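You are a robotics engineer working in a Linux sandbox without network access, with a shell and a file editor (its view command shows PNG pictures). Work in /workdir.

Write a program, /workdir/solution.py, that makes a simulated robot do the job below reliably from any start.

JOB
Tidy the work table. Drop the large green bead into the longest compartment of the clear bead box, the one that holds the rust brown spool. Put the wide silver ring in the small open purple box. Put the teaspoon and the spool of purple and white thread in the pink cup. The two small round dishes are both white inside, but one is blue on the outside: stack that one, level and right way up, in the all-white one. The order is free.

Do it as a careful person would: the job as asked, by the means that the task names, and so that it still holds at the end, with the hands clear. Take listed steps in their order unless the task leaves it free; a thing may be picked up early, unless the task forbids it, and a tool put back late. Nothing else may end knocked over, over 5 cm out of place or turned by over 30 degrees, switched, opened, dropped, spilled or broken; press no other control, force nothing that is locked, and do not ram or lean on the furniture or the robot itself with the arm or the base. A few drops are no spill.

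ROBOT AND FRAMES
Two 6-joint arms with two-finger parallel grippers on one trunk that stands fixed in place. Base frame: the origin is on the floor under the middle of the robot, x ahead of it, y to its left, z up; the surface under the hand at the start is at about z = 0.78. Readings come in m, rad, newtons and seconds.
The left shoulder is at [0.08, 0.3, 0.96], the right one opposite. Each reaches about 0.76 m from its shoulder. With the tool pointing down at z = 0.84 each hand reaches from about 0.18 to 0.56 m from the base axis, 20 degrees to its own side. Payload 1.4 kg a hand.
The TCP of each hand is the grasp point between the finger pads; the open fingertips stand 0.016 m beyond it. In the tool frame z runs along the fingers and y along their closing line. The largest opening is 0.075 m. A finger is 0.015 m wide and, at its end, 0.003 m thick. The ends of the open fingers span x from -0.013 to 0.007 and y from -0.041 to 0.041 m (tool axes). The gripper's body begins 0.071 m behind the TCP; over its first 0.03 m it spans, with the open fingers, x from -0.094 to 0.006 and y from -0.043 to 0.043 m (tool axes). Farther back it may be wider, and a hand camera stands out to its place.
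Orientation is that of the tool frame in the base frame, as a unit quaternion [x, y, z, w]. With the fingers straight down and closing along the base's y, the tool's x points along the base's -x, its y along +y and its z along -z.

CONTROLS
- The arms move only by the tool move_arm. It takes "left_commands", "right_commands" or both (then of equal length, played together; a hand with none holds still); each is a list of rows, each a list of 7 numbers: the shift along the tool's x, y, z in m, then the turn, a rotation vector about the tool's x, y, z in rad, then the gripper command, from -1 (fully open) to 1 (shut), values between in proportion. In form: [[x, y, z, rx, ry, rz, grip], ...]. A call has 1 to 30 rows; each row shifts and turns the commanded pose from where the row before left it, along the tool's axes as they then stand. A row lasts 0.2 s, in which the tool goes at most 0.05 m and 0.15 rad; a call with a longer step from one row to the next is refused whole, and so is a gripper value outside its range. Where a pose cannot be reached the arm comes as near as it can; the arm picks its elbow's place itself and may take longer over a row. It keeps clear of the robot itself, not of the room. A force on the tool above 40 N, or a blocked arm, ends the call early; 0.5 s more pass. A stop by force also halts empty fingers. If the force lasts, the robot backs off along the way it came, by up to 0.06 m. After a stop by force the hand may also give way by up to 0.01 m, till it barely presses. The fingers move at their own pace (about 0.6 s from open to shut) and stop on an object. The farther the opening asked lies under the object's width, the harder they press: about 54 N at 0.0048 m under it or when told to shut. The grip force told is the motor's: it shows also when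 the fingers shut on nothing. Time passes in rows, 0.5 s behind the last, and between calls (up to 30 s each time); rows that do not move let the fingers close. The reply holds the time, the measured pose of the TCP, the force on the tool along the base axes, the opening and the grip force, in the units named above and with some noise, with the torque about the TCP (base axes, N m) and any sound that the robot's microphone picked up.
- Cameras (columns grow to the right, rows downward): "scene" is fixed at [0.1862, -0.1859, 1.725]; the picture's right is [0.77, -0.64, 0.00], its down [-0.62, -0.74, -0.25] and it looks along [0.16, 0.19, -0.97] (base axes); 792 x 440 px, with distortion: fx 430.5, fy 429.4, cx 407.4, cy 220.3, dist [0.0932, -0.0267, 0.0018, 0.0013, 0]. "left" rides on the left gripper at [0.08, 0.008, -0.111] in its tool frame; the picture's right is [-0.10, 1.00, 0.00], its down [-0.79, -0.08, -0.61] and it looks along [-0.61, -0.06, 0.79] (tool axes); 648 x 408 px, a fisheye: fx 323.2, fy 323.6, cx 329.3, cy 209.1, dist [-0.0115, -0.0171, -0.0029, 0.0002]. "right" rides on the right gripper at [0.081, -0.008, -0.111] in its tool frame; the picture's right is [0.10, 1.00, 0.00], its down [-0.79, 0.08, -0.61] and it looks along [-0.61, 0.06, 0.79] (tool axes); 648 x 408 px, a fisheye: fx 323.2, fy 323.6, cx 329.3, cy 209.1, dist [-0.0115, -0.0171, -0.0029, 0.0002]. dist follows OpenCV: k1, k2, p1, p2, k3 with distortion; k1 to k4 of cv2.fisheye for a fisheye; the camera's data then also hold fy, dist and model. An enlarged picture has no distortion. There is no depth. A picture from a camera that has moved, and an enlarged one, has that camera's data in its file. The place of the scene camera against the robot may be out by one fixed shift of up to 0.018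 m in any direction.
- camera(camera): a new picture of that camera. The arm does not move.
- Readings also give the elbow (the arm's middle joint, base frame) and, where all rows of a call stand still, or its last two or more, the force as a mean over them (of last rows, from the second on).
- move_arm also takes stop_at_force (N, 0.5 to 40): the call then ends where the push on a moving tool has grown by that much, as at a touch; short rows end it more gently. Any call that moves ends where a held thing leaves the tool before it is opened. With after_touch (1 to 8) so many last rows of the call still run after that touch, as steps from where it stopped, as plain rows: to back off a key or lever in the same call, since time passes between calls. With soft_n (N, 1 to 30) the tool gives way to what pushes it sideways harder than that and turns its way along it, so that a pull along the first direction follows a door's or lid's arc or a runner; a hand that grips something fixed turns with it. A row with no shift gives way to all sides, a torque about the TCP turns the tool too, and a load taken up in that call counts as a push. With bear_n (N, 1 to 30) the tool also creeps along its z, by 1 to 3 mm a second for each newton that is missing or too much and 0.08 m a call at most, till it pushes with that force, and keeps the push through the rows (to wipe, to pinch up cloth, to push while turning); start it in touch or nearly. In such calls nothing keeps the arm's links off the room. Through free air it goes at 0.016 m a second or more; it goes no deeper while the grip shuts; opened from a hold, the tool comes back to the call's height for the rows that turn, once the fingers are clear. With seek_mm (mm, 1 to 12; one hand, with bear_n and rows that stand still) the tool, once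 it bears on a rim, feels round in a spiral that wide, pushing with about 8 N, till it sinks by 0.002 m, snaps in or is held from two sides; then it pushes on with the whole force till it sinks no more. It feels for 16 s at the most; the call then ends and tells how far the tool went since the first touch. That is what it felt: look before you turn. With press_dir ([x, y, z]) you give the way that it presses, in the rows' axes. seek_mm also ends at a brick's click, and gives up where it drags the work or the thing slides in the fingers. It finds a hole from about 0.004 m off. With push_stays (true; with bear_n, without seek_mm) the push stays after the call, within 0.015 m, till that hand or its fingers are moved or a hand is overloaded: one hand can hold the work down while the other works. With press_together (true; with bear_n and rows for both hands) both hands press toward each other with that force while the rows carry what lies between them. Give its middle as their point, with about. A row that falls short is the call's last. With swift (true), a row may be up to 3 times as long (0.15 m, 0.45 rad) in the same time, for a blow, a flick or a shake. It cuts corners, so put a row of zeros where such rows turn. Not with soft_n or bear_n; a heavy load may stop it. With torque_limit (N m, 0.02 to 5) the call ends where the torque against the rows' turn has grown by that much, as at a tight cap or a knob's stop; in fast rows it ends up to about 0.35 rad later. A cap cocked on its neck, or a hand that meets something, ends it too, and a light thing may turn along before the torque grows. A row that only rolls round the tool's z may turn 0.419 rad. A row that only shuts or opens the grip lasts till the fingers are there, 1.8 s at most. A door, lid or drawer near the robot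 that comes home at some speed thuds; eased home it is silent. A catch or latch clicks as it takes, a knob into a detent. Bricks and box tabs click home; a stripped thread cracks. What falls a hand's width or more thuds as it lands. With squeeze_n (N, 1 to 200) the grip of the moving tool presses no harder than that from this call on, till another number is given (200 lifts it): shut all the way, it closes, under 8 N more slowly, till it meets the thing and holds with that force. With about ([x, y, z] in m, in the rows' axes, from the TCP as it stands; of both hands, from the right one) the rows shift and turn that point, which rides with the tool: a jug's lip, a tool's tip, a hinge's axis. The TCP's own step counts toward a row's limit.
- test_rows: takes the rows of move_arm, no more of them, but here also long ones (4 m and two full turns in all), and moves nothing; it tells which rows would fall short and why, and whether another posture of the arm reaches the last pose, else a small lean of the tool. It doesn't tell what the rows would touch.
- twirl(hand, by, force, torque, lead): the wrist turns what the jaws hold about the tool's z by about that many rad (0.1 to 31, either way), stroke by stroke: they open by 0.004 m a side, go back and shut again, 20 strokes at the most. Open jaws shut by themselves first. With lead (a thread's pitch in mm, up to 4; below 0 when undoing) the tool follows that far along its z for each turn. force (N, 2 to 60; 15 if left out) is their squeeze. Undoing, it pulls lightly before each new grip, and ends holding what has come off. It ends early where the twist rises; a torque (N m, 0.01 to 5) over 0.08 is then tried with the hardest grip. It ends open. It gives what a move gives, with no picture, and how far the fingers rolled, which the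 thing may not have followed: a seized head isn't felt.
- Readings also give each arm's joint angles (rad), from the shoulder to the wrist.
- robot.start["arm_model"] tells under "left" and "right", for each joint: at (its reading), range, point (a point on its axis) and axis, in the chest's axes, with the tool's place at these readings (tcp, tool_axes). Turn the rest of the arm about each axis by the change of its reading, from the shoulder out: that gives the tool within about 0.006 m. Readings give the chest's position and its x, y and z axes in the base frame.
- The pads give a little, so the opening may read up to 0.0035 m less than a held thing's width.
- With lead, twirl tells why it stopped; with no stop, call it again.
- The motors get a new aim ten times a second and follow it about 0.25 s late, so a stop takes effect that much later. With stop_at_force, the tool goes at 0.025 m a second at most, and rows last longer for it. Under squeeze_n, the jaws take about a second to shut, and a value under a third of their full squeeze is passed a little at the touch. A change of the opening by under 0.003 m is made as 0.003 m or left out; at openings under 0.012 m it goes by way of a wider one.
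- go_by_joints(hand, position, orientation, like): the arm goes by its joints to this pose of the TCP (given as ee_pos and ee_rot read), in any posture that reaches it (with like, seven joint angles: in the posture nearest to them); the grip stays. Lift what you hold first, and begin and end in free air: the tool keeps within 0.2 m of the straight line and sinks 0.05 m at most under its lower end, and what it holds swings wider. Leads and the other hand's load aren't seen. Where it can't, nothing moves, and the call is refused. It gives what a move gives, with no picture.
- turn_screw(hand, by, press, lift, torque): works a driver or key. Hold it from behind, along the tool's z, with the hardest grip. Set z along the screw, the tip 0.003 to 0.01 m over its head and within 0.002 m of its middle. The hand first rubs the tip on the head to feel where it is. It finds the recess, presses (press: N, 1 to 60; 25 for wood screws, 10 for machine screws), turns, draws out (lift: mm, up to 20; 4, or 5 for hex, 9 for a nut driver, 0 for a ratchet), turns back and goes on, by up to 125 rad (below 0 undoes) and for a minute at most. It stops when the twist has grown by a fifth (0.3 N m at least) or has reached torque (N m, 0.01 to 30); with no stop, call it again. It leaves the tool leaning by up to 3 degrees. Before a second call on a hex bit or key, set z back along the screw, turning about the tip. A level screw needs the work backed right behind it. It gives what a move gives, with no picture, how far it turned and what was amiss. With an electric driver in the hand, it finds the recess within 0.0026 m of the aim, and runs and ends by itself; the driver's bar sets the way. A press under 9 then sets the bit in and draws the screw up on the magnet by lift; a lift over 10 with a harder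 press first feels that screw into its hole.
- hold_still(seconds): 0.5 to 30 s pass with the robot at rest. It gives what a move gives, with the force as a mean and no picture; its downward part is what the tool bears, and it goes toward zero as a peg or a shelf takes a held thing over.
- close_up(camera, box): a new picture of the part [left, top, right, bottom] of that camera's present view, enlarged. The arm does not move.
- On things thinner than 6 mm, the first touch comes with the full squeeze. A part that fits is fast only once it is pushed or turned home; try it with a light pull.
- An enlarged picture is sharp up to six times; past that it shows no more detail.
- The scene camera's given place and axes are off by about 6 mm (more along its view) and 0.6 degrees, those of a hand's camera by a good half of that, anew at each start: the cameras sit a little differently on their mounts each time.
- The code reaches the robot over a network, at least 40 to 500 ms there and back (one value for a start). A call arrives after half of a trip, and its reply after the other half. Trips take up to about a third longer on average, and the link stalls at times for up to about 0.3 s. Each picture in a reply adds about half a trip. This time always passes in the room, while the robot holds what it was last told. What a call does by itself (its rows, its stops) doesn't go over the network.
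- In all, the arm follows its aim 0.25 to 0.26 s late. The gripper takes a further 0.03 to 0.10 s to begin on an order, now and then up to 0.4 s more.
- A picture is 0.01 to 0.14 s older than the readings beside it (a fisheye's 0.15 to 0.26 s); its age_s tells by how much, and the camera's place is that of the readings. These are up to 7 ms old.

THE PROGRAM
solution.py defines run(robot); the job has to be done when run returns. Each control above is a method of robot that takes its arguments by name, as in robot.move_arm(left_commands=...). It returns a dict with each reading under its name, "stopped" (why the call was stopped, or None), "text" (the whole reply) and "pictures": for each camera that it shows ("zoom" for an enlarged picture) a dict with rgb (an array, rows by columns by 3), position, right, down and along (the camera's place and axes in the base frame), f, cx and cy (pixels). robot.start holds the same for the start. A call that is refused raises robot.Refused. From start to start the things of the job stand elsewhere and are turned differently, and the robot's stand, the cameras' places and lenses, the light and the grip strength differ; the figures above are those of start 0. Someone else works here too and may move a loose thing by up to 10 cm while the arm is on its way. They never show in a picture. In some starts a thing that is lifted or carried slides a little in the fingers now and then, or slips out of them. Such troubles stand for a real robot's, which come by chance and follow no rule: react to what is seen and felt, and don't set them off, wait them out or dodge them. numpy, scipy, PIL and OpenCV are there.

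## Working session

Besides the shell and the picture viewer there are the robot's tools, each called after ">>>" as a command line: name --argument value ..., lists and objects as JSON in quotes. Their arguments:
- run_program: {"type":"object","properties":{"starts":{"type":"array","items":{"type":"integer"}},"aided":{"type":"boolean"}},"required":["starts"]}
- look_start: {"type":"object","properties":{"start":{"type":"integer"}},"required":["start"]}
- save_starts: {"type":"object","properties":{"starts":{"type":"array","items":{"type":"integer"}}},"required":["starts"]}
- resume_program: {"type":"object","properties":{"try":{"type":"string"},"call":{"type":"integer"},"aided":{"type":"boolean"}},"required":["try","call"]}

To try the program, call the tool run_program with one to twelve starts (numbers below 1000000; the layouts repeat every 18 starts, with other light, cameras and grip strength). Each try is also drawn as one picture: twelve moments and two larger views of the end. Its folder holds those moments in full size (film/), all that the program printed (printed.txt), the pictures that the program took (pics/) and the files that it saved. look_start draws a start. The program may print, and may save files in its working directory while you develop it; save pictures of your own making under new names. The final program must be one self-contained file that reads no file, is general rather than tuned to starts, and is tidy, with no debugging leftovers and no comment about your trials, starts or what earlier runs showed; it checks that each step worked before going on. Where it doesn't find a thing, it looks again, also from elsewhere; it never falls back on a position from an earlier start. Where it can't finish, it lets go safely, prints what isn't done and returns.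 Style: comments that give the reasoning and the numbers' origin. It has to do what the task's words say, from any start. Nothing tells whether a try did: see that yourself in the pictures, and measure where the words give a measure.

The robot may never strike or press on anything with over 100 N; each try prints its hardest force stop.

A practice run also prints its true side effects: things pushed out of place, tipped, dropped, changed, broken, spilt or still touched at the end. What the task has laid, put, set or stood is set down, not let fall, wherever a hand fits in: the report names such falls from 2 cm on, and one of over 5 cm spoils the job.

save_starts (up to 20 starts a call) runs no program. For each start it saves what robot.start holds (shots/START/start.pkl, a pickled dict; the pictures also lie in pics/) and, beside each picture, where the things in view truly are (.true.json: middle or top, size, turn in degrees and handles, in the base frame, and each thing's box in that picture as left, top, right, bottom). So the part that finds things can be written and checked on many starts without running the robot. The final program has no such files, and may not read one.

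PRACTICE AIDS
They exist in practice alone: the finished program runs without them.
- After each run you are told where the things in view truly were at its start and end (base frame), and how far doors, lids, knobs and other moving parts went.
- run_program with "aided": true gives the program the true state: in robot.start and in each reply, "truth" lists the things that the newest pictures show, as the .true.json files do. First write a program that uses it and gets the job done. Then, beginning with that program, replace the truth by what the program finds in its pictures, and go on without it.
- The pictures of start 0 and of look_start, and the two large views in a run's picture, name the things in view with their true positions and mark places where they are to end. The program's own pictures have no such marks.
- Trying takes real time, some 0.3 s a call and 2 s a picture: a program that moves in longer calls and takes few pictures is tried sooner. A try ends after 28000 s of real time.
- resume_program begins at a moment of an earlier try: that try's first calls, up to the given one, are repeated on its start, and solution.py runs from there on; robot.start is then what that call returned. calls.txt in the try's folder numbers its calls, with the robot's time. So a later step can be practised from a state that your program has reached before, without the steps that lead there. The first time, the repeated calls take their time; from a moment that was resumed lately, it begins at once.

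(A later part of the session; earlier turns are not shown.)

```bash
cd /workdir; ls; wc -l src/*.py; cat src/a_base.py
```

```text
__pycache__
build.sh
calfit.py
common.py
dev
ed.py
fric.py
fric2.py
lg.py
mont.py
off.py
pics
plan_test.py
pnp.py
reg.py
runs
self1.py
self2.py
shots
show.py
slides.py
solution.py
src
src_v1
start0
t1.py
t10.py
t11.py
t12.py
t13.py
t14.py
t15.py
t16.py
t17.py
t2.py
t3.py
t4.py
t5.py
t6.py
t7.py
t8.py
t9.py
t_box.py
t_dish.py
tv.sh
v
  327 src/a_base.py
  332 src/b_view.py
  317 src/c_things.py
  301 src/d_bench.py
  263 src/e_jobs.py
  231 src/f_work.py
   84 src/k0.py
 1855 total
"""Tidy the bead table with two arms and their hand cameras.

The arms' readings are off by several degrees, so the program first looks at the
table from a number of postures and works out the joints' true zeros from the
grain of the wood. The same pictures show where the things stand. Each thing is
then looked at again from close by before it is taken, and so is its goal before
it is let go; what has moved or slipped meanwhile is found and taken anew.

Lengths are in metres, angles in radians, places in the base frame. A pose is a
pair (TCP, tool axes as columns). Sizes of things were measured in pictures.
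"""
import itertools

import cv2
import numpy as np
from scipy.ndimage import distance_transform_edt, map_coordinates
from scipy.optimize import least_squares, minimize
from scipy.spatial.distance import cdist
from scipy.spatial.transform import Rotation

TABLE = 0.78                        # the table top, as the task gives it
MAT = TABLE + 0.004                 # the top of the knitted mat on it
UP = np.array([0.0, 0.0, 1.0])
DOWN_AXES = np.diag([-1.0, 1.0, -1.0])   # fingers down, camera toward the robot
FULL_OPENING = 0.075
TIP = 0.016                         # the fingertips stand this far beyond the TCP
rad = np.radians


class Setback(Exception):
    """A step did not work out; it is begun again after a fresh look."""


# ------------------------------------------------------------------ geometry

def unit(v):
    return v / np.linalg.norm(v, axis=-1, keepdims=True)


def wrap(angle):
    return (angle + np.pi) % (2 * np.pi) - np.pi


def turn(vector):
    return Rotation.from_rotvec(vector).as_matrix()


def turn_between(a, b):
    """Rotation vector, in the base frame, that takes the axes a to the axes b."""
    return Rotation.from_matrix(b @ np.swapaxes(a, -1, -2)).as_rotvec()


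def heading_of(v):
    return np.arctan2(v[..., 1], v[..., 0])


def level(heading):
    """The level unit vector with this heading."""
    return np.stack([np.cos(heading), np.sin(heading), np.zeros_like(heading)], -1)


def tool_axes(heading, tilt=0.0, roll=0.0):
    """Fingers leaning by tilt from straight down toward heading. With no roll they
    close level and the camera is on the side away from heading: low for a tilt
    above zero, high for one below."""
    angles = np.stack(np.broadcast_arrays(heading, -np.asarray(tilt), -np.asarray(roll)), -1)
    return Rotation.from_euler("ZYZ", angles).as_matrix() @ DOWN_AXES


def apply(axes, v):
    return np.einsum("...ij,...j->...i", axes, v)


def grid(*ranges):
    """Every combination of the given values, one array for each range."""
    return [g.ravel() for g in np.meshgrid(*ranges, indexing="ij")]


class Kinematics:
    """One arm in closed form: a turn about the vertical, three parallel pitch
    joints, then yaw and roll about one point. Works on whole arrays of postures."""

    JOINTS = [0, 1, 3, 4, 5, 6]     # the third of the seven readings is no joint

    def __init__(self, model, chest, sign):
        points = np.array(model["point"])[self.JOINTS] + chest
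        at = np.array(model["at"])[self.JOINTS]
        roll_axis = unit(np.array(model["axis"][6]))
        base, shoulder, elbow, wrist, yaw_point, roll_point = points
        hub = roll_point + roll_axis * ((yaw_point - roll_point) @ roll_axis)
        self.sign = sign            # the right arm (-1) mirrors the left (+1)
        self.limits = np.array(model["range"])[self.JOINTS]
        self.base = np.array([base[0], base[1], shoulder[2]])
        self.neck, self.upper, self.fore, self.link = (
            np.linalg.norm(b - a) for a, b in
            ((self.base, shoulder), (shoulder, elbow), (elbow, wrist), (wrist, hub)))
        self.bend = at[1] + at[2] - np.arccos((wrist - elbow)[2] / self.fore)
        self.hub_to_tcp = np.array(model["tool_axes"]) @ (model["tcp"] + chest - hub)
        self.shift = np.zeros(3)    # where the whole arm truly stands, less where it is said to

    def chain(self, q):
        """Elbow, wrist, the hub of yaw and roll, TCP and tool axes at the angles q."""
        q = np.moveaxis(q, -1, 0)
        azimuth, pitch = -self.sign * q[0], q[1] + q[2] + q[3]
        out = level(azimuth)

        def limb(length, angle):
            return length * (np.sin(angle)[..., None] * out + np.cos(angle)[..., None] * UP)

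        elbow = self.base + self.shift + self.neck * out + limb(self.upper, q[1])
        wrist = elbow + limb(self.fore, q[1] + q[2] - self.bend)
        hub = wrist + limb(self.link, pitch)
        hand = np.stack([pitch - np.pi, self.sign * (q[4] - np.pi / 2), self.sign * q[5]], -1)
        axes = turn(azimuth[..., None] * UP) @ Rotation.from_euler("YXZ", hand).as_matrix() @ DOWN_AXES
        return elbow, wrist, hub, hub + axes @ self.hub_to_tcp, axes

    def pose(self, q):
        return self.chain(q)[3:]

    def solve(self, tcp, axes):
        """The angles for a pose, elbow up; NaN where it is out of reach."""
        hub = tcp - axes @ self.hub_to_tcp - self.base - self.shift
        azimuth = heading_of(hub)
        m = turn(-azimuth[..., None] * UP) @ axes @ DOWN_AXES
        pitch = np.arctan2(m[..., 0, 2], m[..., 2, 2]) + np.pi
        yaw = -np.arcsin(np.clip(m[..., 1, 2], -1, 1))
        roll = np.arctan2(m[..., 1, 0], m[..., 1, 1])
        out = np.hypot(hub[..., 0], hub[..., 1]) - self.neck - self.link * np.sin(pitch)
        up = hub[..., 2] - self.link * np.cos(pitch)
        cos = (out ** 2 + up ** 2 - self.upper ** 2 - self.fore ** 2) / (2 * self.upper * self.fore)
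        fold = np.where(np.abs(cos) < 1, np.arccos(np.clip(cos, -1, 1)), np.nan)
        lift = np.arctan2(out, up) - np.arctan2(self.fore * np.sin(fold), self.upper + self.fore * cos)
        elbow = fold + self.bend
        return np.stack([-self.sign * azimuth, lift, elbow, wrap(pitch - lift - elbow),
                         np.pi / 2 + self.sign * yaw, self.sign * roll], -1)

    def slack(self, q):
        """How far the nearest joint is from its end (a straight elbow counts as one)."""
        room = np.minimum(q - self.limits[:, 0], self.limits[:, 1] - q).min(-1)
        return np.nan_to_num(np.minimum(room, (q[..., 2] - self.bend) / 2 - 0.1), nan=-1.0)


# A finger in tool axes, as sections (z, least x, thickness): its edge on the
# camera's side runs straight at x = FINGER_FRONT, the other slants at 45 degrees.
FINGER = np.array([[TIP, -0.006, 0.003], [-0.013, -0.033, 0.007],
                   [-0.035, -0.053, 0.015], [-0.060, -0.097, 0.025]])
FINGER_FRONT = 0.006
# The rest of the hand as balls (x, y, z, radius): the rail, the motor, the camera.
HAND_BALLS = np.array(
    [[x, y, -0.076, 0.016] for x in (-0.082, -0.057, -0.033, -0.008) for y in (-0.03, 0.0, 0.03)]
    + [[-0.044, 0.0, z, 0.032] for z in (-0.105, -0.135)]
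    + [[-0.084, 0.0, -0.1, 0.016], [0.02, 0.0, -0.122, 0.012], [0.05, 0.0, -0.122, 0.012],
       [0.087, 0.0, -0.12, 0.026]])


def finger_points(opening, side, depths):
    """Points round one finger's sections at these depths (tool axes)."""
    back = np.interp(-depths, -FINGER[:, 0], FINGER[:, 1])
    thick = np.interp(-depths, -FINGER[:, 0], FINGER[:, 2])
    return np.concatenate([
        np.stack([back + (FINGER_FRONT - back) * a, side * (opening / 2 + thick * b), depths], -1)
        for a in (0.0, 0.33, 0.67, 1.0) for b in (0.0, 1.0)])


def finger_slices(opening):
    depths = np.linspace(TIP, -0.062, 9)
    return [finger_points(opening, side, depths[k:k + 2]) for side in (-1, 1) for k in range(8)]


# ------------------------------------------------------------------ moving

# How far each joint trails its command while it turns, measured on slow moves; the
# shoulder's figure is for each metre of reach, since its friction grows with its load.
TRAILING = np.array([0.0035, 0.029, 0.006, 0.006, 0.0055, 0.005])


class Arm:
    """One arm. Poses given to it and read from it are true ones: the readings
    with the joints' zero errors taken out."""

    def __init__(self, robot, name, readings):
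        self.robot, self.name, self.readings = robot, name, readings
        self.sign = 1 if name == "left" else -1
        self.kin = Kinematics(robot.start["arm_model"][name],
                              np.array(robot.start["chest position"]), self.sign)
        self.offsets = np.zeros(6)  # true angles less read angles, on the whole
        self.play = np.zeros(6)     # what bending and backlash add to that just now
        self.grain = None           # the map of the table that tells the play
        self.mount = np.zeros(6)    # the camera's turn and shift on its mount, tool axes
        self.wood = None            # the table's colour in this hand's camera
        self.aim = self.read_angles  # where the joints are meant to be, as read
        self.sag = np.zeros(6)      # by how much the command has to lead them, friction apart
        self.command = self.kin.pose(self.aim)
        self.asked_opening = FULL_OPENING
        self.held = None            # the thing in the fingers, posed in tool axes
        self.taken_at = None        # the pose in which it was taken
        self.way_out = None         # while the hand is down among things: the TCP to come back to

    @property
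    def zeros(self):
        return self.offsets + self.play

    @property
    def read_angles(self):
        return np.array(self.readings[self.name + "_joint angles"])[Kinematics.JOINTS]

    @property
    def angles(self):
        return self.read_angles + self.zeros

    @property
    def intended(self):
        return self.aim + self.zeros

    @property
    def pose(self):
        return self.kin.pose(self.angles)

    @property
    def miss(self):
        """From the TCP to where it is meant to be."""
        return self.kin.pose(self.intended)[0] - self.pose[0]

    @property
    def opening(self):
        return self.readings[self.name + "_opening"]

    def carried(self):
        return self.held.out_of(*self.pose)

    def slack(self, q):
        return np.minimum(self.kin.slack(q), self.kin.slack(q - self.zeros))

    def commands(self, rows):
        grip = float(np.clip(1 - 2 * self.asked_opening / FULL_OPENING, -1, 1))
        return {self.name + "_commands": [[*map(float, row), grip] for row in rows]}

    def send(self, rows, **options):
        """Play rows; a stop or a row that falls short is a setback."""
        for first in range(0, len(rows), 30):
            reply = self.robot.move_arm(**self.commands(rows[first:first + 30]), **options)
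            self.readings.update(reply)
            if reply["stopped"] or "out of reach" in reply["text"]:
                self.aim = self.read_angles     # the robot goes on from where the arm is
                self.command = self.kin.pose(self.aim)
                raise Setback(f"the {self.name} arm was stopped: {reply['stopped'] or 'out of reach'}")

    def rows(self, postures, speed):
        """Rows that lead the commanded pose through these postures, as read, at about speed (m/s)."""
        # A row lasts 0.2 s and may turn by 0.15 rad; slow moves turn slowly too.
        reach, swing = 0.2 * speed, min(0.14, speed) if speed < 0.25 else speed
        tcps, axes = (np.concatenate([now[None], later]) for now, later in zip(self.command, self.kin.pose(postures)))
        shifts, turns = np.diff(tcps, axis=0), turn_between(axes[:-1], axes[1:])
        cost = np.maximum(np.linalg.norm(shifts, axis=1) / reach, np.linalg.norm(turns, axis=1) / swing)
        marks = np.concatenate([[0], np.cumsum(cost + 1e-9)])
        steps = np.ones(int(np.ceil(marks[-1])) + (marks[-1] > 2))
        if marks[-1] > 2:           # half steps at both ends keep the soft arm from swinging
            steps[[0, -1]] = 0.5
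        rows, (tcp, frame) = [], self.command
        for at in np.interp(np.cumsum(steps) / steps.sum() * marks[-1], marks, np.arange(len(marks))):
            k = min(int(at), len(shifts) - 1)
            new_tcp, new_frame = tcps[k] + (at - k) * shifts[k], turn((at - k) * turns[k]) @ axes[k]
            rows.append([*(new_tcp - tcp) @ frame, *turn_between(frame, new_frame) @ frame])
            tcp, frame = new_tcp, new_frame
        return rows

    def follow(self, path, speed=0.2, push=0.03):
        """Go through a row of true postures. The command leads each joint by its sag, and by
        its friction the way it has to turn. What is then missing is added to the sag, but
        push at most, since each millimetre of it presses a newton on anything in the way."""
        path = path - self.zeros
        last_leg = path[-1] - (self.read_angles if len(path) < 12 else path[-10])
        friction = TRAILING * [1, np.hypot(*(self.kin.pose(path[-1])[0] - self.kin.base)[:2]), 1, 1, 1, 1]
        trail = friction * np.clip(last_leg / 0.004, -1, 1)
        rows = self.rows(path + self.sag + trail, speed)
        self.aim, self.command = path[-1], self.kin.pose(path[-1] + self.sag + trail)
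        # The still row lets the arm arrive before it is read or a picture is taken.
        self.send(rows + [[0] * 6])
        missing = self.aim - self.read_angles
        # A joint that was not asked to turn tells of its sag only if friction cannot explain the miss.
        unexplained = missing + trail - np.clip(missing + trail, -friction, friction)
        change = 0.8 * np.where(np.abs(last_leg) > 0.004, missing, unexplained)
        size = np.linalg.norm(self.kin.pose(self.aim + change)[0] - self.kin.pose(self.aim)[0])
        self.sag = self.sag + change * min(1, push / (size + 1e-9))

    def straight_path(self, tcp, axes):
        """True postures along the straight line from the present aim to a pose."""
        return straight_path(self, self.kin.pose(self.intended), (tcp, axes))

    def slide(self, tcp, axes=None, speed=0.06, tolerance=np.inf, push=0.008):
        """Go straight to a nearby pose, and press on twice or thrice if the TCP is not yet within tolerance."""
        path = self.straight_path(tcp, self.kin.pose(self.intended)[1] if axes is None else axes)
        if self.slack(path[1:]).min() < -0.03:
            raise Setback(f"the {self.name} arm cannot reach along its way")
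        self.follow(path, speed, push)
        for _ in range(3):
            if np.linalg.norm(self.miss) > tolerance:
                self.follow(path[-1:], 0.06, push)

    def come_out(self):
        if self.way_out is not None:
            self.slide(self.way_out)
            self.way_out = None

    def set_opening(self, opening, squeeze=200):
        self.asked_opening = opening
        self.send([[0] * 6], squeeze_n=squeeze)

    def look(self):
        view = View(self, self.robot.camera(camera=self.name)["pictures"][self.name])
        if self.grain is not None:
            self.grain.locate(view)
            self.play = view.play
        return view


def straight_path(arm, start, end):
    swing = turn_between(start[1], end[1])
    count = int(max(np.linalg.norm(end[0] - start[0]) / 0.01, np.linalg.norm(swing) / 0.05)) + 2
    part = np.linspace(0, 1, count)[:, None]
    return arm.kin.solve(start[0] + part * (end[0] - start[0]), turn(part * swing) @ start[1])


def joint_path(start, end):
    return np.linspace(start, end, int(np.abs(end - start).max() / 0.03) + 2)
```

```bash
cd /workdir; cat src/b_view.py
```

```text
# ------------------------------------------------------------------ seeing

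# Tints of the things, as View.balanced_colours gives them; several where shade changes them.
TINTS = {
    "wood": [(0.0, 0.0)], "grey": [(-0.13, 0.18)], "green": [(-0.62, -0.15), (-0.45, -0.08)],
    "pink": [(0.12, 0.31), (0.21, 0.24)], "mat": [(0.40, 0.53)], "rust": [(0.44, 0.11), (0.55, 0.0)],
    "purple": [(0.06, 0.66), (0.16, 0.87), (0.16, 0.60)], "thread": [(-0.08, 0.42), (-0.07, 0.54)],
    "navy": [(-0.5, 0.58), (-0.35, 0.45)], "yellow": [(0.1, -0.4), (0.25, -0.6)]}


def above_surround(image, clear):
    steps = np.clip(image * clear * 100 + 128, 0, 255).astype(np.uint8)
    return image - (cv2.medianBlur(steps, 81).astype(np.float32) - 127.5) / 100


def camera_pose(arm, angles, seat_position, seat_axes):
    """True place and axes (right, down, along as columns) of a hand's camera, and of its tool."""
    tcp, tool = arm.kin.pose(angles + arm.offsets)
    return tcp + apply(tool, seat_position + arm.mount[3:]), tool @ turn(arm.mount[:3]) @ seat_axes, tcp, tool


class View:
    """One picture of a hand's fisheye camera, with the place it was taken from."""

    def __init__(self, arm, picture):
        self.arm, self.rgb = arm, picture["rgb"]
        self.focal = np.array([picture["f"], picture["fy"]])
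        self.middle = np.array([picture["cx"], picture["cy"]])
        self.lens = np.append(picture["dist"][::-1], 1.0)
        self.angles, self.opening = arm.read_angles, arm.opening
        tcp, tool = arm.kin.pose(self.angles)
        self.seat = ((picture["position"] - tcp + arm.kin.shift) @ tool,
                     tool.T @ np.array([picture["right"], picture["down"], picture["along"]]).T)
        self.play = np.zeros(6)     # what the joints' backlash adds in this one picture
        self.place()
        self.tint, self.light = self.balanced_colours()
        self.classes = {}

    def balanced_colours(self):
        """Each pixel's tint (log red and log blue over green) and log brightness, with
        the wood as zero: that takes out the camera's cast and exposure."""
        smooth = cv2.GaussianBlur(self.rgb.astype(np.float32), (0, 0), 0.8) + 8
        hue, saturation, value = cv2.split(cv2.cvtColor(smooth, cv2.COLOR_RGB2HSV))
        wood = self.clear & (hue > 20) & (hue < 55) & (saturation > 0.1) & (saturation < 0.4) & (value > 70)
        if wood.sum() > 4000 or self.arm.wood is None:
            self.arm.wood = np.median(smooth[wood if wood.any() else self.clear], 0)
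        logs = np.log(smooth / self.arm.wood)
        return logs[..., ::2] - logs[..., 1:2], logs.mean(2)

    def colour(self, name):
        """For each pixel how surely it is of this colour, from 0 to 1."""
        if not self.classes:
            weights = {key: sum(np.exp(-((self.tint - np.float32(tint)) ** 2).sum(2) / (2 * 0.07 ** 2))
                                for tint in tints) for key, tints in TINTS.items()}
            total = sum(weights.values()) + 1e-12
            self.classes = {key: weight / total for key, weight in weights.items()}
            lit = np.clip((self.light + 0.75) / 0.3, 0, 1)
            grey = self.classes.pop("grey")
            # Bare metal has no colour of its own; it is paler or brighter than what lies round it.
            paler = self.tint @ np.float32([-0.58, 0.81])
            shine = above_surround(paler, self.clear) / 0.2 + np.maximum(above_surround(self.light, self.clear), 0) / 0.6
            # On purple or on the mat, all that is grey stands out.
            ground = self.classes["purple"] + self.classes["mat"]
            shine = np.maximum(shine, ground - above_surround(ground, self.clear))
            self.classes.update(white=grey * lit, black=(grey + self.classes["navy"]) * (1 - lit),
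                                silver=np.clip(shine, 0, 1) * (grey + self.classes["wood"]),
                                spool=self.classes["thread"] + self.classes["yellow"])     # its core is yellow
            # Through the clear box shows whatever it holds; dark and blue lie both in it and beside it.
            self.classes["clear"] = 1 - self.classes["mat"] - self.classes["wood"] - np.maximum(
                self.classes["navy"], self.classes["black"]) / 2
        return self.classes[name]

    def place(self):
        """Work out the true poses by what is known of the arm's errors now."""
        self.position, self.axes, self.tcp, self.tool = camera_pose(self.arm, self.angles + self.play, *self.seat)
        self.clear = self.clear_of_hand()

    def pixels(self, points):
        return self.pixels_of_rays((points - self.position) @ self.axes)

    def pixels_of_rays(self, rays):
        side = np.hypot(rays[..., 0], rays[..., 1]) + 1e-9
        angle = np.minimum(np.arctan2(side, rays[..., 2]), 1.5)
        scale = angle * np.polyval(self.lens, angle ** 2) / side
        return self.middle + self.focal * rays[..., :2] * scale[..., None]

    def rays(self, pixels):
        """Unit rays through pixels, in the camera's axes."""
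        flat = (pixels - self.middle) / self.focal
        size = np.linalg.norm(flat, axis=-1, keepdims=True) + 1e-9
        angle = size
        for _ in range(6):
            angle = size / np.polyval(self.lens, angle ** 2)
        return np.concatenate([flat / size * np.sin(angle), np.cos(angle)], -1)

    def on_plane(self, pixels, height):
        return meet_plane(self.position, self.rays(pixels) @ self.axes.T, height)

    def from_tool(self, points):
        return self.tcp + points @ self.tool.T

    def clear_of_hand(self):
        """The pixels that show neither the hand itself nor the lens's black corners."""
        rows, columns = self.rgb.shape[:2]
        clear = np.zeros((rows, columns), np.uint8)
        cv2.circle(clear, tuple(map(int, self.middle)), int(self.focal[0]) - 3, 1, -1)
        body = [np.stack(grid([-0.097, 0.008], [y, y + 0.025], [-0.055, -0.08, -0.1, -0.15]), -1)
                for y in np.arange(-0.075, 0.07, 0.025)]
        return clear.astype(bool) & ~self.covered([self.from_tool(part) for part in finger_slices(self.opening) + body])

    def covered(self, parts):
        """The pixels that show these convex parts, and three more all round."""
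        mask = np.zeros(self.rgb.shape[:2], np.uint8)
        for part in parts:
            cv2.fillConvexPoly(mask, cv2.convexHull(self.pixels(part).astype(np.int32)), 1)
        return cv2.dilate(mask, np.ones((7, 7), np.uint8)) > 0

    def sample(self, image, points):
        """The values of an image of this view where these points (a 2-D array of them) show."""
        return cv2.remap(image, self.pixels(points).astype(np.float32), None, cv2.INTER_LINEAR)

    def sharpness(self, points):
        """About how many pixels show a square millimetre of a level surface at these points."""
        away = self.position - points
        return away[..., 2] / np.linalg.norm(away, axis=-1) ** 3 * (self.focal[0] / 1000) ** 2

    def sees(self, points):
        return self.sample(self.clear.astype(np.float32), points) > 0.99


def meet_plane(origin, rays, height):
    return origin + rays * ((height - origin[..., 2]) / np.minimum(rays[..., 2], -0.05))[..., None]


def plane_points(low, high, step, height):
    """A level grid of points; its first index runs along x, its second along y."""
    x, y = np.meshgrid(np.arange(low[0], high[0], step), np.arange(low[1], high[1], step), indexing="ij")
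    return np.stack([x, y, np.full_like(x, height)], -1)


def overhead(views, images, points, weights):
    """The mean of one image for each view at these points; a sharper view counts more."""
    shares = [view.sample(weight.astype(np.float32), points) * view.sharpness(points) for view, weight in zip(views, weights)]
    total = sum(view.sample(image, points) * share for view, image, share in zip(views, images, shares))
    return (total / (sum(shares) + 0.5)).astype(np.float32)


# ------------------------------------------------------------------ calibrating

REACH_LOW, REACH_HIGH = (0.15, -0.6), (0.9, 0.6)    # the part of the table within reach


def fingertip_pixels(views):
    """Where the two open fingertips show. They stay put and dark in all pictures
    of a hand while what lies behind them changes."""
    view = views[0]
    image = np.percentile([v.rgb.max(2) for v in views], 70, axis=0).astype(np.float32)
    tips = []
    for expected in view.pixels(view.from_tool(TIP_MARKS)):
        # The mount's error of some 3 mm moves a tip by up to 25 pixels.
        corner = np.round(expected).astype(int) - 30
        patch = cv2.resize(image[corner[1]:corner[1] + 70, corner[0]:corner[0] + 60], None,
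                           fx=4, fy=4, interpolation=cv2.INTER_CUBIC)
        dark = patch < (np.median(patch[:30]) + np.percentile(patch[-30:], 10)) / 2
        _, labels, stats, _ = cv2.connectedComponentsWithStats(dark.astype(np.uint8))
        rows, columns = np.nonzero(labels == 1 + np.argmax(stats[1:, cv2.CC_STAT_AREA]))
        end = rows < rows.min() + 10
        tips.append(corner + (np.array([columns[end].mean(), rows.min() - 0.5]) - 1.5) / 4)
    return np.array(tips)


# The corners of the open fingertips that stand highest in the picture.
TIP_MARKS = np.array([[FINGER_FRONT, y, TIP] for y in (-0.0392, 0.0392)])


def grain_map(view, points, lowest):
    """The table's fine pattern as seen from above, evened in contrast, and where it is
    in sight from an elevation of lowest or more."""
    grey = view.sample(np.log(view.rgb.mean(2, dtype=np.float32) + 10), points)
    fine = cv2.GaussianBlur(grey, (0, 0), 0.8) - cv2.GaussianBlur(grey, (0, 0), 5)
    fine /= np.sqrt(cv2.GaussianBlur(fine ** 2, (0, 0), 8) + 1e-5)
    return fine, view.sees(points) & (unit(view.position - points)[..., 2] > np.sin(lowest))


def fills(mask, half):
    """Where a patch of this half size lies wholly within a mask."""
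    return cv2.erode(mask.astype(np.uint8), np.ones((2 * half, 2 * half), np.uint8)) > 0


def patch_spots(usable, spacing, edge):
    spots = np.zeros_like(usable)
    spots[edge:-edge:spacing, edge:-edge:spacing] = True
    return np.argwhere(spots & usable)


def patch_shift(first, second, i, j, half, room):
    """By how many cells the patch of one grain map at (i, j) lies off in another; None if it is not found."""
    edge = half + room
    fit = cv2.matchTemplate(second[i - edge:i + edge, j - edge:j + edge],
                            first[i - half:i + half, j - half:j + half], cv2.TM_CCOEFF_NORMED)
    _, best, _, (column, row) = cv2.minMaxLoc(fit)
    if best < 0.55 or not (0 < row < 2 * room and 0 < column < 2 * room):
        return None
    return np.array([row - room + peak_offset(fit[row - 1:row + 2, column]),
                     column - room + peak_offset(fit[row, column - 1:column + 2]), 0])


def peak_offset(three):
    return 0.5 * (three[0] - three[2]) / min(three[0] - 2 * three[1] + three[2], -1e-6)


def softened(gaps):
    """Gaps, in units of their noise, so weighed that wrong matches count little.
    Neighbouring patches overlap, so each counts half."""
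    size = (gaps ** 2).sum(1, keepdims=True) + 1e-9
    return (0.5 * gaps * np.sqrt(np.log1p(size) / size)).ravel()


def match_grain(views, step, search):
    """Find the same patches of table in pairs of views. Returns for each match the
    two views' numbers, the two rays, and whether the patch is of the knitted mat."""
    points = plane_points(REACH_LOW, REACH_HIGH, step, TABLE)
    half, room = int(0.021 / step), int(search / step)
    maps = [grain_map(view, points, rad(32)) for view in views]
    wood, mat = ([cv2.blur(view.sample(view.colour(colour), points), (2 * half, 2 * half)) > 0.8 for view in views]
                 for colour in ("wood", "mat"))
    whole = [fills(seen, half) for _, seen in maps]
    matches = []
    for a, b in itertools.combinations(range(len(views)), 2):
        both = patch_spots(whole[a] & whole[b] & (wood[a] | mat[a]), half, half + room)
        for i, j in both[::len(both) // 40 + 1]:
            shift = patch_shift(maps[a][0], maps[b][0], i, j, half, room)
            if shift is not None:
                matches.append([a, b, *unit((points[i, j] - views[a].position) @ views[a].axes),
                                *unit((points[i, j] + step * shift - views[b].position) @ views[b].axes), mat[a][i, j]])
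    return np.array(matches).reshape(-1, 9)


def calibrate(arms, views):
    """Fit the arms' errors so that all views agree on the table's pattern and the
    fingertips show where they are. Returns the number of matches that then agree."""
    own = [[k for k, view in enumerate(views) if view.arm is arm] for arm in arms]
    tips = [fingertip_pixels([views[k] for k in ks]) for ks in own]
    angles = np.array([view.angles for view in views])
    seats = [np.array([view.seat[k] for view in views]) for k in (0, 1)]
    told = [arm.kin.pose(angles[ks])[0].mean(0) for arm, ks in zip(arms, own)]
    # Expected sizes of the unknowns, from the task's figures: per arm six zeros, the
    # mount's turn and shift and the arm's shift; the mat's thickness; per view the joints' play.
    spread = np.concatenate([np.tile([0.05] * 6 + [0.006] * 3 + [0.004] * 3 + [0.02] * 3, 2), [0.004],
                             np.tile([0.002, 0.002, 0.002, 0.005, 0.005, 0.005], len(views))])

    def adopt(x):
        x = np.append(x, np.zeros(len(spread) - len(x))) * spread
        for arm, errors in zip(arms, x[:30].reshape(2, 15)):
            arm.offsets, arm.mount, arm.kin.shift = errors[:6], errors[6:12], errors[12:]
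        return x[30], x[31:].reshape(-1, 6)

    def misfit(x, matches, noise):
        mat, play = adopt(x)
        position, axes, others = np.zeros((len(views), 3)), np.zeros((len(views), 3, 3)), [x]
        for arm, ks, seen, middle in zip(arms, own, tips, told):
            position[ks], axes[ks], tcp, tool = camera_pose(arm, angles[ks] + play[ks], seats[0][ks], seats[1][ks])
            marks = (tcp[:, None] + TIP_MARKS @ np.swapaxes(tool, 1, 2) - position[ks, None]) @ axes[ks]
            others.append((views[ks[0]].pixels_of_rays(marks.mean(0)) - seen).ravel() / 0.3)
            others.append((tcp.mean(0) - middle) / 0.008)   # on the whole the TCP is read about right
        a, b = matches[:, :2].astype(int).T
        height = TABLE + mat * matches[:, 8]
        gap = (meet_plane(position[a], apply(axes[a], matches[:, 2:5]), height)
               - meet_plane(position[b], apply(axes[b], matches[:, 5:8]), height))[:, :2] / noise
        return np.concatenate([softened(gap), *others])

    # From coarse to fine; the joints' play is let in only at the last stage.
    x = np.zeros(31)
    for step, search, noises in ((0.002, 0.05, (0.015, 0.004)), (0.002, 0.02, (0.002,)), (0.001, 0.005, (0.0007,))):
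        matches = match_grain(views, step, search)
        if step < 0.002:
            x = np.append(x, np.zeros(6 * len(views)))
        for noise in noises:
            x = least_squares(misfit, x, args=(matches, noise), max_nfev=12, ftol=1e-4).x
        for view, play in zip(views, adopt(x)[1]):
            view.play = play
            view.place()
    gaps = np.linalg.norm(misfit(x, matches, 0.0007)[:2 * len(matches)].reshape(-1, 2), axis=1)
    return int((gaps < 0.5).sum())




class Grain:
    """A map of the pattern of wood and mat, a millimetre a cell, made from calibrated views.
    It tells later views where they truly are: sag changes with the posture, by up to 5 mm."""

    def __init__(self, views, mat):
        self.points = plane_points(REACH_LOW, REACH_HIGH, 0.001, TABLE)
        self.on_mat = mat.beside(self.points) < 0
        self.points[self.on_mat, 2] = MAT
        total, weights = np.zeros((2, *self.points.shape[:2]), np.float32)
        for view in views:
            fine, usable = self.seen_in(view)
            weight = cv2.blur(fills(usable, 5).astype(np.float32), (9, 9)) * view.sharpness(self.points) ** 2
            total += fine * weight
            weights += weight
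        self.pattern, self.known = total / (weights + 1e-3), weights > 0.01

    def seen_in(self, view):
        fine, seen = grain_map(view, self.points, rad(22))
        wood, mat = (view.sample(view.colour(colour), self.points) for colour in ("wood", "mat"))
        return fine, seen & (np.where(self.on_mat, mat, wood) > 0.5)

    def locate(self, view):
        """Fit the joints' play in this view, if enough of the pattern shows in it."""
        def gaps(x):
            position, axes, _, _ = camera_pose(view.arm, view.angles + spread * x, *view.seat)
            return (meet_plane(position, rays @ axes.T, targets[:, 2]) - targets)[:, :2]

        half, spread, x = 14, 0.008, np.zeros(6)
        for room, noises in ((16, (0.004, 0.0015)), (4, (0.0007,))):
            fine, usable = self.seen_in(view)
            spots = patch_spots(fills(usable & self.known, half - 4), 10, half + room)
            found = [(self.points[i, j], shift) for i, j in spots[::len(spots) // 400 + 1]
                     if (shift := patch_shift(fine, self.pattern, i, j, half, room)) is not None]
            if len(found) < 15:
                return
            seen, shifts = np.swapaxes(found, 0, 1)
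            rays, targets = unit((seen - view.position) @ view.axes), seen + 0.001 * shifts
            for noise in noises:
                x = least_squares(lambda x: np.append(softened(gaps(x) / noise), x), x, max_nfev=15).x
            # Most matches must agree, on a play that joints can have.
            if np.median(np.linalg.norm(gaps(x), axis=1)) > 0.002 or np.abs(x).max() > 4:
                return
            view.play = spread * x
            view.place()
```

```bash
cd /workdir; cat src/c_things.py
```

```text
# ------------------------------------------------------------------ the things

def circle(radius, z, count=24):
    return radius * level(np.arange(count) * 2 * np.pi / count) + z * UP


def circles(*profile):
    return np.concatenate([circle(radius, z) for radius, z in profile])


def block_edges(middle, half):
    """Points along a block's edges, which a fisheye shows bent."""
    points = np.stack(grid(*[np.linspace(-1, 1, 5)] * 3), -1)
    return np.unique(middle + half * points[(np.abs(points) == 1).sum(1) >= 2], axis=0)


def lathed(profile, thickness, order=(0, 1, 2)):
    """Distance to a wall of this thickness whose line (radius, z) is turned about the z axis."""
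    starts, steps = np.array(profile[:-1]), np.diff(profile, axis=0)

    def distance(points):
        x, y, z = (points[..., k] for k in order)
        r, nearest = np.hypot(x, y), np.inf
        for (r0, z0), (dr, dz) in zip(starts, steps):
            along = np.clip(((r - r0) * dr + (z - z0) * dz) / (dr * dr + dz * dz), 0, 1)
            nearest = np.minimum(nearest, np.hypot(r - r0 - along * dr, z - z0 - along * dz))
        return nearest - thickness / 2
    return distance


def blocks(*corners):
    """Distance to blocks, each given by its lowest and its highest corner."""
    def distance(points):
        nearest = np.inf
        for low, high in corners:
            beyond = np.maximum(low - points, points - high)
            nearest = np.minimum(nearest, np.linalg.norm(np.maximum(beyond, 0), axis=-1) + np.minimum(beyond.max(-1), 0))
        return nearest
    return distance


class Shape:
    """A kind of thing in its own frame, which has its origin under the thing's middle.

    layers: for each colour the convex parts that show in it. hole: a part that does not.
    distance: of points from the solid thing. period: the turn after which it looks the same."""

    def __init__(self, layers, distance, period=0.0, hole=None):
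        self.layers, self.distance, self.period, self.hole = layers, distance, period, hole
        self.points = np.concatenate([part for parts in layers.values() for part in parts])
        self.radius = np.hypot(*self.points[:, :2].T).max()
        self.middle = (self.points[:, 2].min() + self.points[:, 2].max()) / 2 * UP

    def signed_parts(self, colour):
        return [(1, part) for part in self.layers[colour]] + ([] if self.hole is None else [(-1, self.hole)])


DISH_RADIUS, DISH_HEIGHT = 0.055, 0.024
DISH_WALL = lathed([(0.0, 0.003), (0.032, 0.003), (0.0535, 0.0225)], 0.005)
CUP_FLOOR, CUP_HEIGHT, CUP_INSIDE = 0.004, 0.075, (0.0255, 0.039)    # inside radius at floor and rim
SPOOL_RADIUS, SPOOL_HALF = 0.019, 0.0455
BOX_FLOOR = 0.003
# The teaspoon's handle as (x, height, half width), and its bowl.
HANDLE = np.array([[-0.070, 0.002, 0.004], [-0.052, 0.002, 0.0047], [-0.010, 0.009, 0.0035], [0.025, 0.0125, 0.0025]])
BOWL = np.concatenate([circle(1, 0) * [0.023, 0.0145, 0] + [0.047, 0, 0.012],
                       circle(1, 0, 12) * [0.012, 0.0075, 0] + [0.047, 0, 0.003]])
# The bead box: the long compartment runs along x; its spool lies toward -x.
CASE_HALF, CASE_HEIGHT, CELL_Y, CELL_HALF = np.array([0.121, 0.086]), 0.038, -0.0215, 0.020

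SHAPES = {
    "bead": Shape({"green": [circles((0.0055, 0.0), (0.0085, 0.004), (0.0085, 0.010), (0.0055, 0.014))]},
                  lathed([(0.0, 0.007), (0.002, 0.007)], 0.014)),
    "ring": Shape({"silver": [circles((0.0145, 0.003), (0.013, 0.006))]},
                  lathed([(0.0115, 0.0029), (0.0115, 0.0031)], 0.006), hole=circle(0.009, 0.005)),
    "purple box": Shape({"purple": [block_edges([0, 0, 0.013], [0.043, 0.043, 0.013])]},
                        blocks(([-0.043, -0.043, 0], [0.043, 0.043, BOX_FLOOR]),
                               *[([-0.043, y, 0], [0.043, y + 0.003, 0.026]) for y in (-0.043, 0.04)],
                               *[([x, -0.043, 0], [x + 0.003, 0.043, 0.026]) for x in (-0.043, 0.04)]), np.pi / 2),
    "cup": Shape({"pink": [circles((0.028, 0.0), (0.0415, CUP_HEIGHT))]},
                 lathed([(0.0, 0.0025), (0.027, 0.0025), (0.0405, 0.0735)], 0.003)),
    "spool": Shape({"spool": [circles((0.012, -SPOOL_HALF), *[(0.0185, x) for x in np.linspace(-0.039, 0.039, 4)],
                                      (0.012, SPOOL_HALF))[:, [2, 0, 1]] + SPOOL_RADIUS * UP]},
                   lambda p: lathed([(0.013, -0.04), (0.013, 0.04)], 0.012, (1, 2, 0))(p - SPOOL_RADIUS * UP), np.pi),
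    # What shows well of the spool once it stands in the cup, with the origin on top.
    "spool's top": Shape({"yellow": [circle(0.013, 0.0)]}, None),
    "spoon": Shape({"silver": [BOWL] + [np.array([[x, side * half, z + up] for x, z, half in HANDLE[k:k + 2]
                                                  for side in (-1, 1) for up in (-0.001, 0.001)]) for k in range(3)]},
                   blocks(([-0.07, -0.005, 0], [-0.02, 0.005, 0.008]), ([-0.02, -0.004, 0.005], [0.025, 0.004, 0.014]),
                          ([0.025, -0.0145, 0], [0.07, 0.0145, 0.014])), 2 * np.pi),
    "white dish": Shape({"white": [circles((0.033, 0.0), (DISH_RADIUS, DISH_HEIGHT))]}, DISH_WALL),
    "blue dish": Shape({"white": [circle(DISH_RADIUS, DISH_HEIGHT)]}, DISH_WALL),
    "bead box": Shape({"clear": [np.concatenate([block_edges([0, 0, 0], [*CASE_HALF - 0.004, 0]),
                                                 block_edges([0, 0, CASE_HEIGHT], [*CASE_HALF, 0])])],
                       "rust": [block_edges([-0.044, CELL_Y, 0.033], [0.042, 0.015, 0.002])]},
                      blocks(([*-CASE_HALF, 0], [CASE_HALF[0], CELL_Y - CELL_HALF, CASE_HEIGHT]),
                             ([-CASE_HALF[0], CELL_Y + CELL_HALF, 0], [*CASE_HALF, CASE_HEIGHT]),
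                             ([*-CASE_HALF, 0], [0, 0, CASE_HEIGHT]), ([*-CASE_HALF, 0], [*CASE_HALF, 0.002]),
                             ([CASE_HALF[0] - 0.005, -CASE_HALF[1], 0], [*CASE_HALF, CASE_HEIGHT])), 2 * np.pi),
}


class Thing:
    """A thing at a pose: its origin and its axes as columns."""

    def __init__(self, name, position, axes):
        self.name, self.shape, self.position, self.axes = name, SHAPES[name], position, axes
        self.contrast = self.seen = 0.0     # how well it matched, and how much of it was in sight

    def at(self, points):
        return self.position + points @ self.axes.T

    @property
    def middle(self):
        return self.at(self.shape.middle)

    def own(self, points):
        return (points - self.position) @ self.axes

    def distance(self, points):
        return self.shape.distance(self.own(points))

    def into(self, tcp, axes):
        """This thing, posed in a tool's axes."""
        return Thing(self.name, (self.position - tcp) @ axes, axes.T @ self.axes)

    def out_of(self, tcp, axes):
        """This thing, posed in a tool's axes, back in the base frame."""
        return Thing(self.name, tcp + axes @ self.position, axes @ self.axes)

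    @property
    def level_ways(self):
        return ANY_WAY[[0, 1, 5] if self.shape.period else [0, 1]]

    def moved(self, twist):
        """This thing shifted, and turned about its middle."""
        axes = turn(twist[3:]) @ self.axes
        return Thing(self.name, self.middle + twist[:3] - axes @ self.shape.middle, axes)

    def outlines(self, view, colour):
        return [(sign, cv2.convexHull(view.pixels(self.at(part)).astype(np.float32))[:, 0])
                for sign, part in self.shape.signed_parts(colour)]

    def silhouette(self, view, colour):
        mask = np.zeros(view.clear.shape, np.uint8)
        for sign, outline in self.outlines(view, colour):
            cv2.fillConvexPoly(mask, np.round(outline * 8).astype(np.int32), int(sign > 0), shift=3)
        return mask


def apart(a, b):
    """How far the points of a thing are from where they were, allowing for its symmetry."""
    return cdist(a.at(a.shape.points), b.at(b.shape.points)).min(1).max()


# ------------------------------------------------------------------ finding things

# A thing that is there shows a contrast of 0.65 to 0.95, look-alikes up to 0.5.
SURE, FAIR = 0.55, 0.4
# The ways a fit may move a thing, each by a first step: shifts, then turns.
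ANY_WAY = np.diag([0.003, 0.003, 0.003, 0.05, 0.05, 0.05])


def sum_inside(row_sums, outline):
    """The sum of an image inside a convex outline, from its running sums along the
    rows (Green's theorem). It changes smoothly with the outline, which a fit needs."""
    closed = np.concatenate([outline, outline[:1]])
    marks = np.concatenate([[0], np.cumsum(np.linalg.norm(np.diff(closed, axis=0), axis=1))])
    at = np.linspace(0, marks[-1], 161)
    x, y = np.interp(at, marks, closed[:, 0]), np.interp(at, marks, closed[:, 1])
    return map_coordinates(row_sums, [(y[1:] + y[:-1]) / 2 + 1, (x[1:] + x[:-1]) / 2 + 0.5],
                           order=1, mode="nearest") @ np.diff(y)


def telling(view, others):
    """How much each pixel tells: nothing where it shows the hand or another known thing."""
    weight = view.clear.astype(np.float32)
    for other in others:
        for colour in other.shape.layers:
            weight *= 1 - other.silhouette(view, colour) * view.colour(colour)
    return weight


def fit(thing, views, ways, others=()):
    return best_fit([thing], views, ways, others)


def best_fit(guesses, views, ways, others):
    """Move the best of the guesses in the given ways till its outlines best enclose its colours."""
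    weights = [telling(view, others) for view in views]
    sums = [(view, colour, np.pad((2 * view.colour(colour) - 1) * weight, 1).cumsum(1))
            for view, weight in zip(views, weights) for colour in guesses[0].shape.layers]

    def match(trial):
        return sum(sign * sum_inside(row_sums, outline) for view, colour, row_sums in sums
                   for sign, outline in trial.outlines(view, colour))

    def cost(x):    # the first term holds back what the pictures do not tell
        return 0.5 * x @ x - match(thing.moved(x @ ways))

    thing, x = max(guesses, key=match), np.zeros(len(ways))
    for size in (1.5, 0.5):
        x = minimize(cost, x, method="Nelder-Mead", options={
            "initial_simplex": x + size * np.vstack([np.zeros(len(x)), np.eye(len(x))]),
            "xatol": 0.05, "fatol": 1.0, "maxfev": 60 * len(x)}).x
    return judged(thing.moved(x @ ways), views, weights)


def judged(thing, views, weights):
    """Note how much more of its colour lies within the thing's outline than just outside."""
    contrasts = []
    for colour in thing.shape.layers:
        inside, round_it, seen = np.zeros(2), np.zeros(2), [0.0]
        for view, weight in zip(views, weights):
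            mask = thing.silhouette(view, colour)
            band = (cv2.dilate(mask, np.ones((13, 13), np.uint8)) - cv2.dilate(mask, np.ones((3, 3), np.uint8))) * view.clear
            inside += (view.colour(colour) * weight * mask).sum(), (weight * mask).sum()
            round_it += (view.colour(colour) * weight * band).sum(), band.sum()
            area = sum(sign * cv2.contourArea(outline) for sign, outline in thing.outlines(view, colour))
            seen.append(min(1.0, (weight * mask).sum() / (area + 1)))
        contrasts.append((inside[0] / (inside[1] + 10) - round_it[0] / (round_it[1] + 10), max(seen)))
    thing.contrast, thing.seen = np.mean(contrasts, 0)
    return thing


def best_views(thing, views):
    """The five views that show the most of a thing."""
    points = thing.at(thing.shape.points)[None]
    return sorted(views, key=lambda view: -view.sees(points).mean() ** 2 * view.sharpness(thing.middle))[:5]


def likely_places(name, views, low, high, ground, others, count=3):
    """Where between the corners low and high the thing may stand, at the heights that ground
    gives: the best matches of its outline from above with the mean of the views' colours."""
    shape = SHAPES[name]
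    step = 0.002 if shape.radius < 0.1 else 0.004
    half = int((shape.radius + 0.012) / step)
    points = plane_points(np.subtract(low, half * step), np.add(high, half * step), step, shape.middle[2])
    points[..., 2] += ground(points)
    weights = [telling(view, others) for view in views]
    maps = {colour: overhead(views, [view.colour(colour) for view in views], points, weights) for colour in shape.layers}
    headings = np.arange(0, shape.period + 1e-6, 0.006 / shape.radius)
    scores = []
    for heading in headings:
        score = 0
        for colour in shape.layers:
            mask = np.zeros((2 * half + 1,) * 2, np.uint8)
            for sign, part in shape.signed_parts(colour):
                flat = (part @ turn(heading * UP).T)[:, 1::-1] / step + half
                cv2.fillConvexPoly(mask, cv2.convexHull(np.round(flat * 8).astype(np.int32)), int(sign > 0), shift=3)
            band = cv2.dilate(mask, np.ones((9, 9), np.uint8)) - mask
            score += cv2.matchTemplate(maps[colour], (mask / mask.sum() - band / band.sum()).astype(np.float32), cv2.TM_CCORR)
        scores.append(score)
    best, turned, places = np.max(scores, 0), np.argmax(scores, 0), []
    for _ in range(count):
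        i, j = np.unravel_index(best.argmax(), best.shape)
        if best[i, j] < 0.1:
            break
        places.append(Thing(name, points[i + half, j + half] - shape.middle, turn(headings[turned[i, j]] * UP)))
        cv2.circle(best, (int(j), int(i)), int(shape.radius / step), 0, -1)
    return places


def candidates(name, views, low, high, ground, others):
    """All fair matches of a thing standing on that ground, the best first."""
    found = [fit(guess, best_views(guess, views), guess.level_ways, others)
             for guess in likely_places(name, views, low, high, ground, others)]
    return sorted((thing for thing in found if thing.contrast > FAIR and thing.seen > 0.4), key=lambda thing: -thing.contrast)


def rim_pixels(view, middle):
    """Going outward from a dish's bright middle, the first steep fall in brightness on each line."""
    spokes = view.pixels(middle) + np.arange(10, 200)[:, None, None] * circle(1, 0, 120)[:, :2]
    light, clear = (cv2.remap(image, spokes.astype(np.float32), None, cv2.INTER_LINEAR)
                    for image in (view.light, view.clear.astype(np.float32)))
    fall = light[:-4] - light[4:]
    edge = (fall[:-1] > 0.1) & (fall[:-1] > fall[1:]) & np.minimum.accumulate(clear > 0.99)[5:]
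    return spokes[edge.argmax(0) + 2, np.arange(120)][edge.any(0)]


def fit_rim(dish, views):
    """Fit a dish's place and slant to the edge of its white inside, which stands out against glare and
    grey walls too. Its contrast is then the share of the rim in which such an edge was found."""
    def gaps(x):    # in pixels, from each edge point to the rim
        rim = dish.moved(x @ ANY_WAY[:5]).at(circle(DISH_RADIUS - 0.001, DISH_HEIGHT, 90))
        return np.concatenate([
            np.interp(heading_of(found - middle), heading_of(outline), np.hypot(*outline.T), period=2 * np.pi)
            - np.hypot(*(found - middle).T) for view, middle, found in zip(views, middles, edges)
            for outline in [view.pixels(rim) - middle]])

    middles = [view.pixels(dish.at(DISH_HEIGHT * UP)) for view in views]
    edges, x = [rim_pixels(view, dish.at(DISH_HEIGHT * UP)) for view in views], np.zeros(5)
    for noise in (8.0, 3.0, 1.0):
        x = least_squares(lambda x: np.append(softened(gaps(x)[:, None] / noise), 0.6 * x), x, max_nfev=20).x
    new = dish.moved(x @ ANY_WAY[:5])
    new.contrast = (np.abs(gaps(x)) < 1.5).sum() / (120 * len(views))
    return new


class Slab:
    """A level rectangle that things can lie on: it encloses the large patches of its
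    colour, or only the one under a thing that stands on it."""

    def __init__(self, colour, views, top, under=None):
        points = plane_points(REACH_LOW, REACH_HIGH, 0.004, top)
        weights = [telling(view, [under] if under else []) for view in views]
        patch = overhead(views, [view.colour(colour) for view in views], points, weights) > 0.5
        near = np.linalg.norm(points - under.position, axis=-1) < under.shape.radius if under else np.ones_like(patch)
        patch = patch | near if under else patch
        _, labels, stats, _ = cv2.connectedComponentsWithStats(
            cv2.morphologyEx(patch.astype(np.uint8), cv2.MORPH_OPEN, np.ones((4, 4), np.uint8)))
        kept = [label for label in np.unique(labels[near]) if label and stats[label, cv2.CC_STAT_AREA] > 300]
        middle, size, angle = cv2.minAreaRect(points[np.isin(labels, kept)][:, :2].astype(np.float32)) if kept else ((0, 0), (0, 0), 0)
        self.middle, self.half, self.axes = np.array([*middle, top]), np.array(size) / 2 + 0.003, turn(rad(angle) * UP)

    def beside(self, points):
        """How far points lie outside its edges."""
        return (np.abs((points - self.middle) @ self.axes)[..., :2] - self.half).max(-1)
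```

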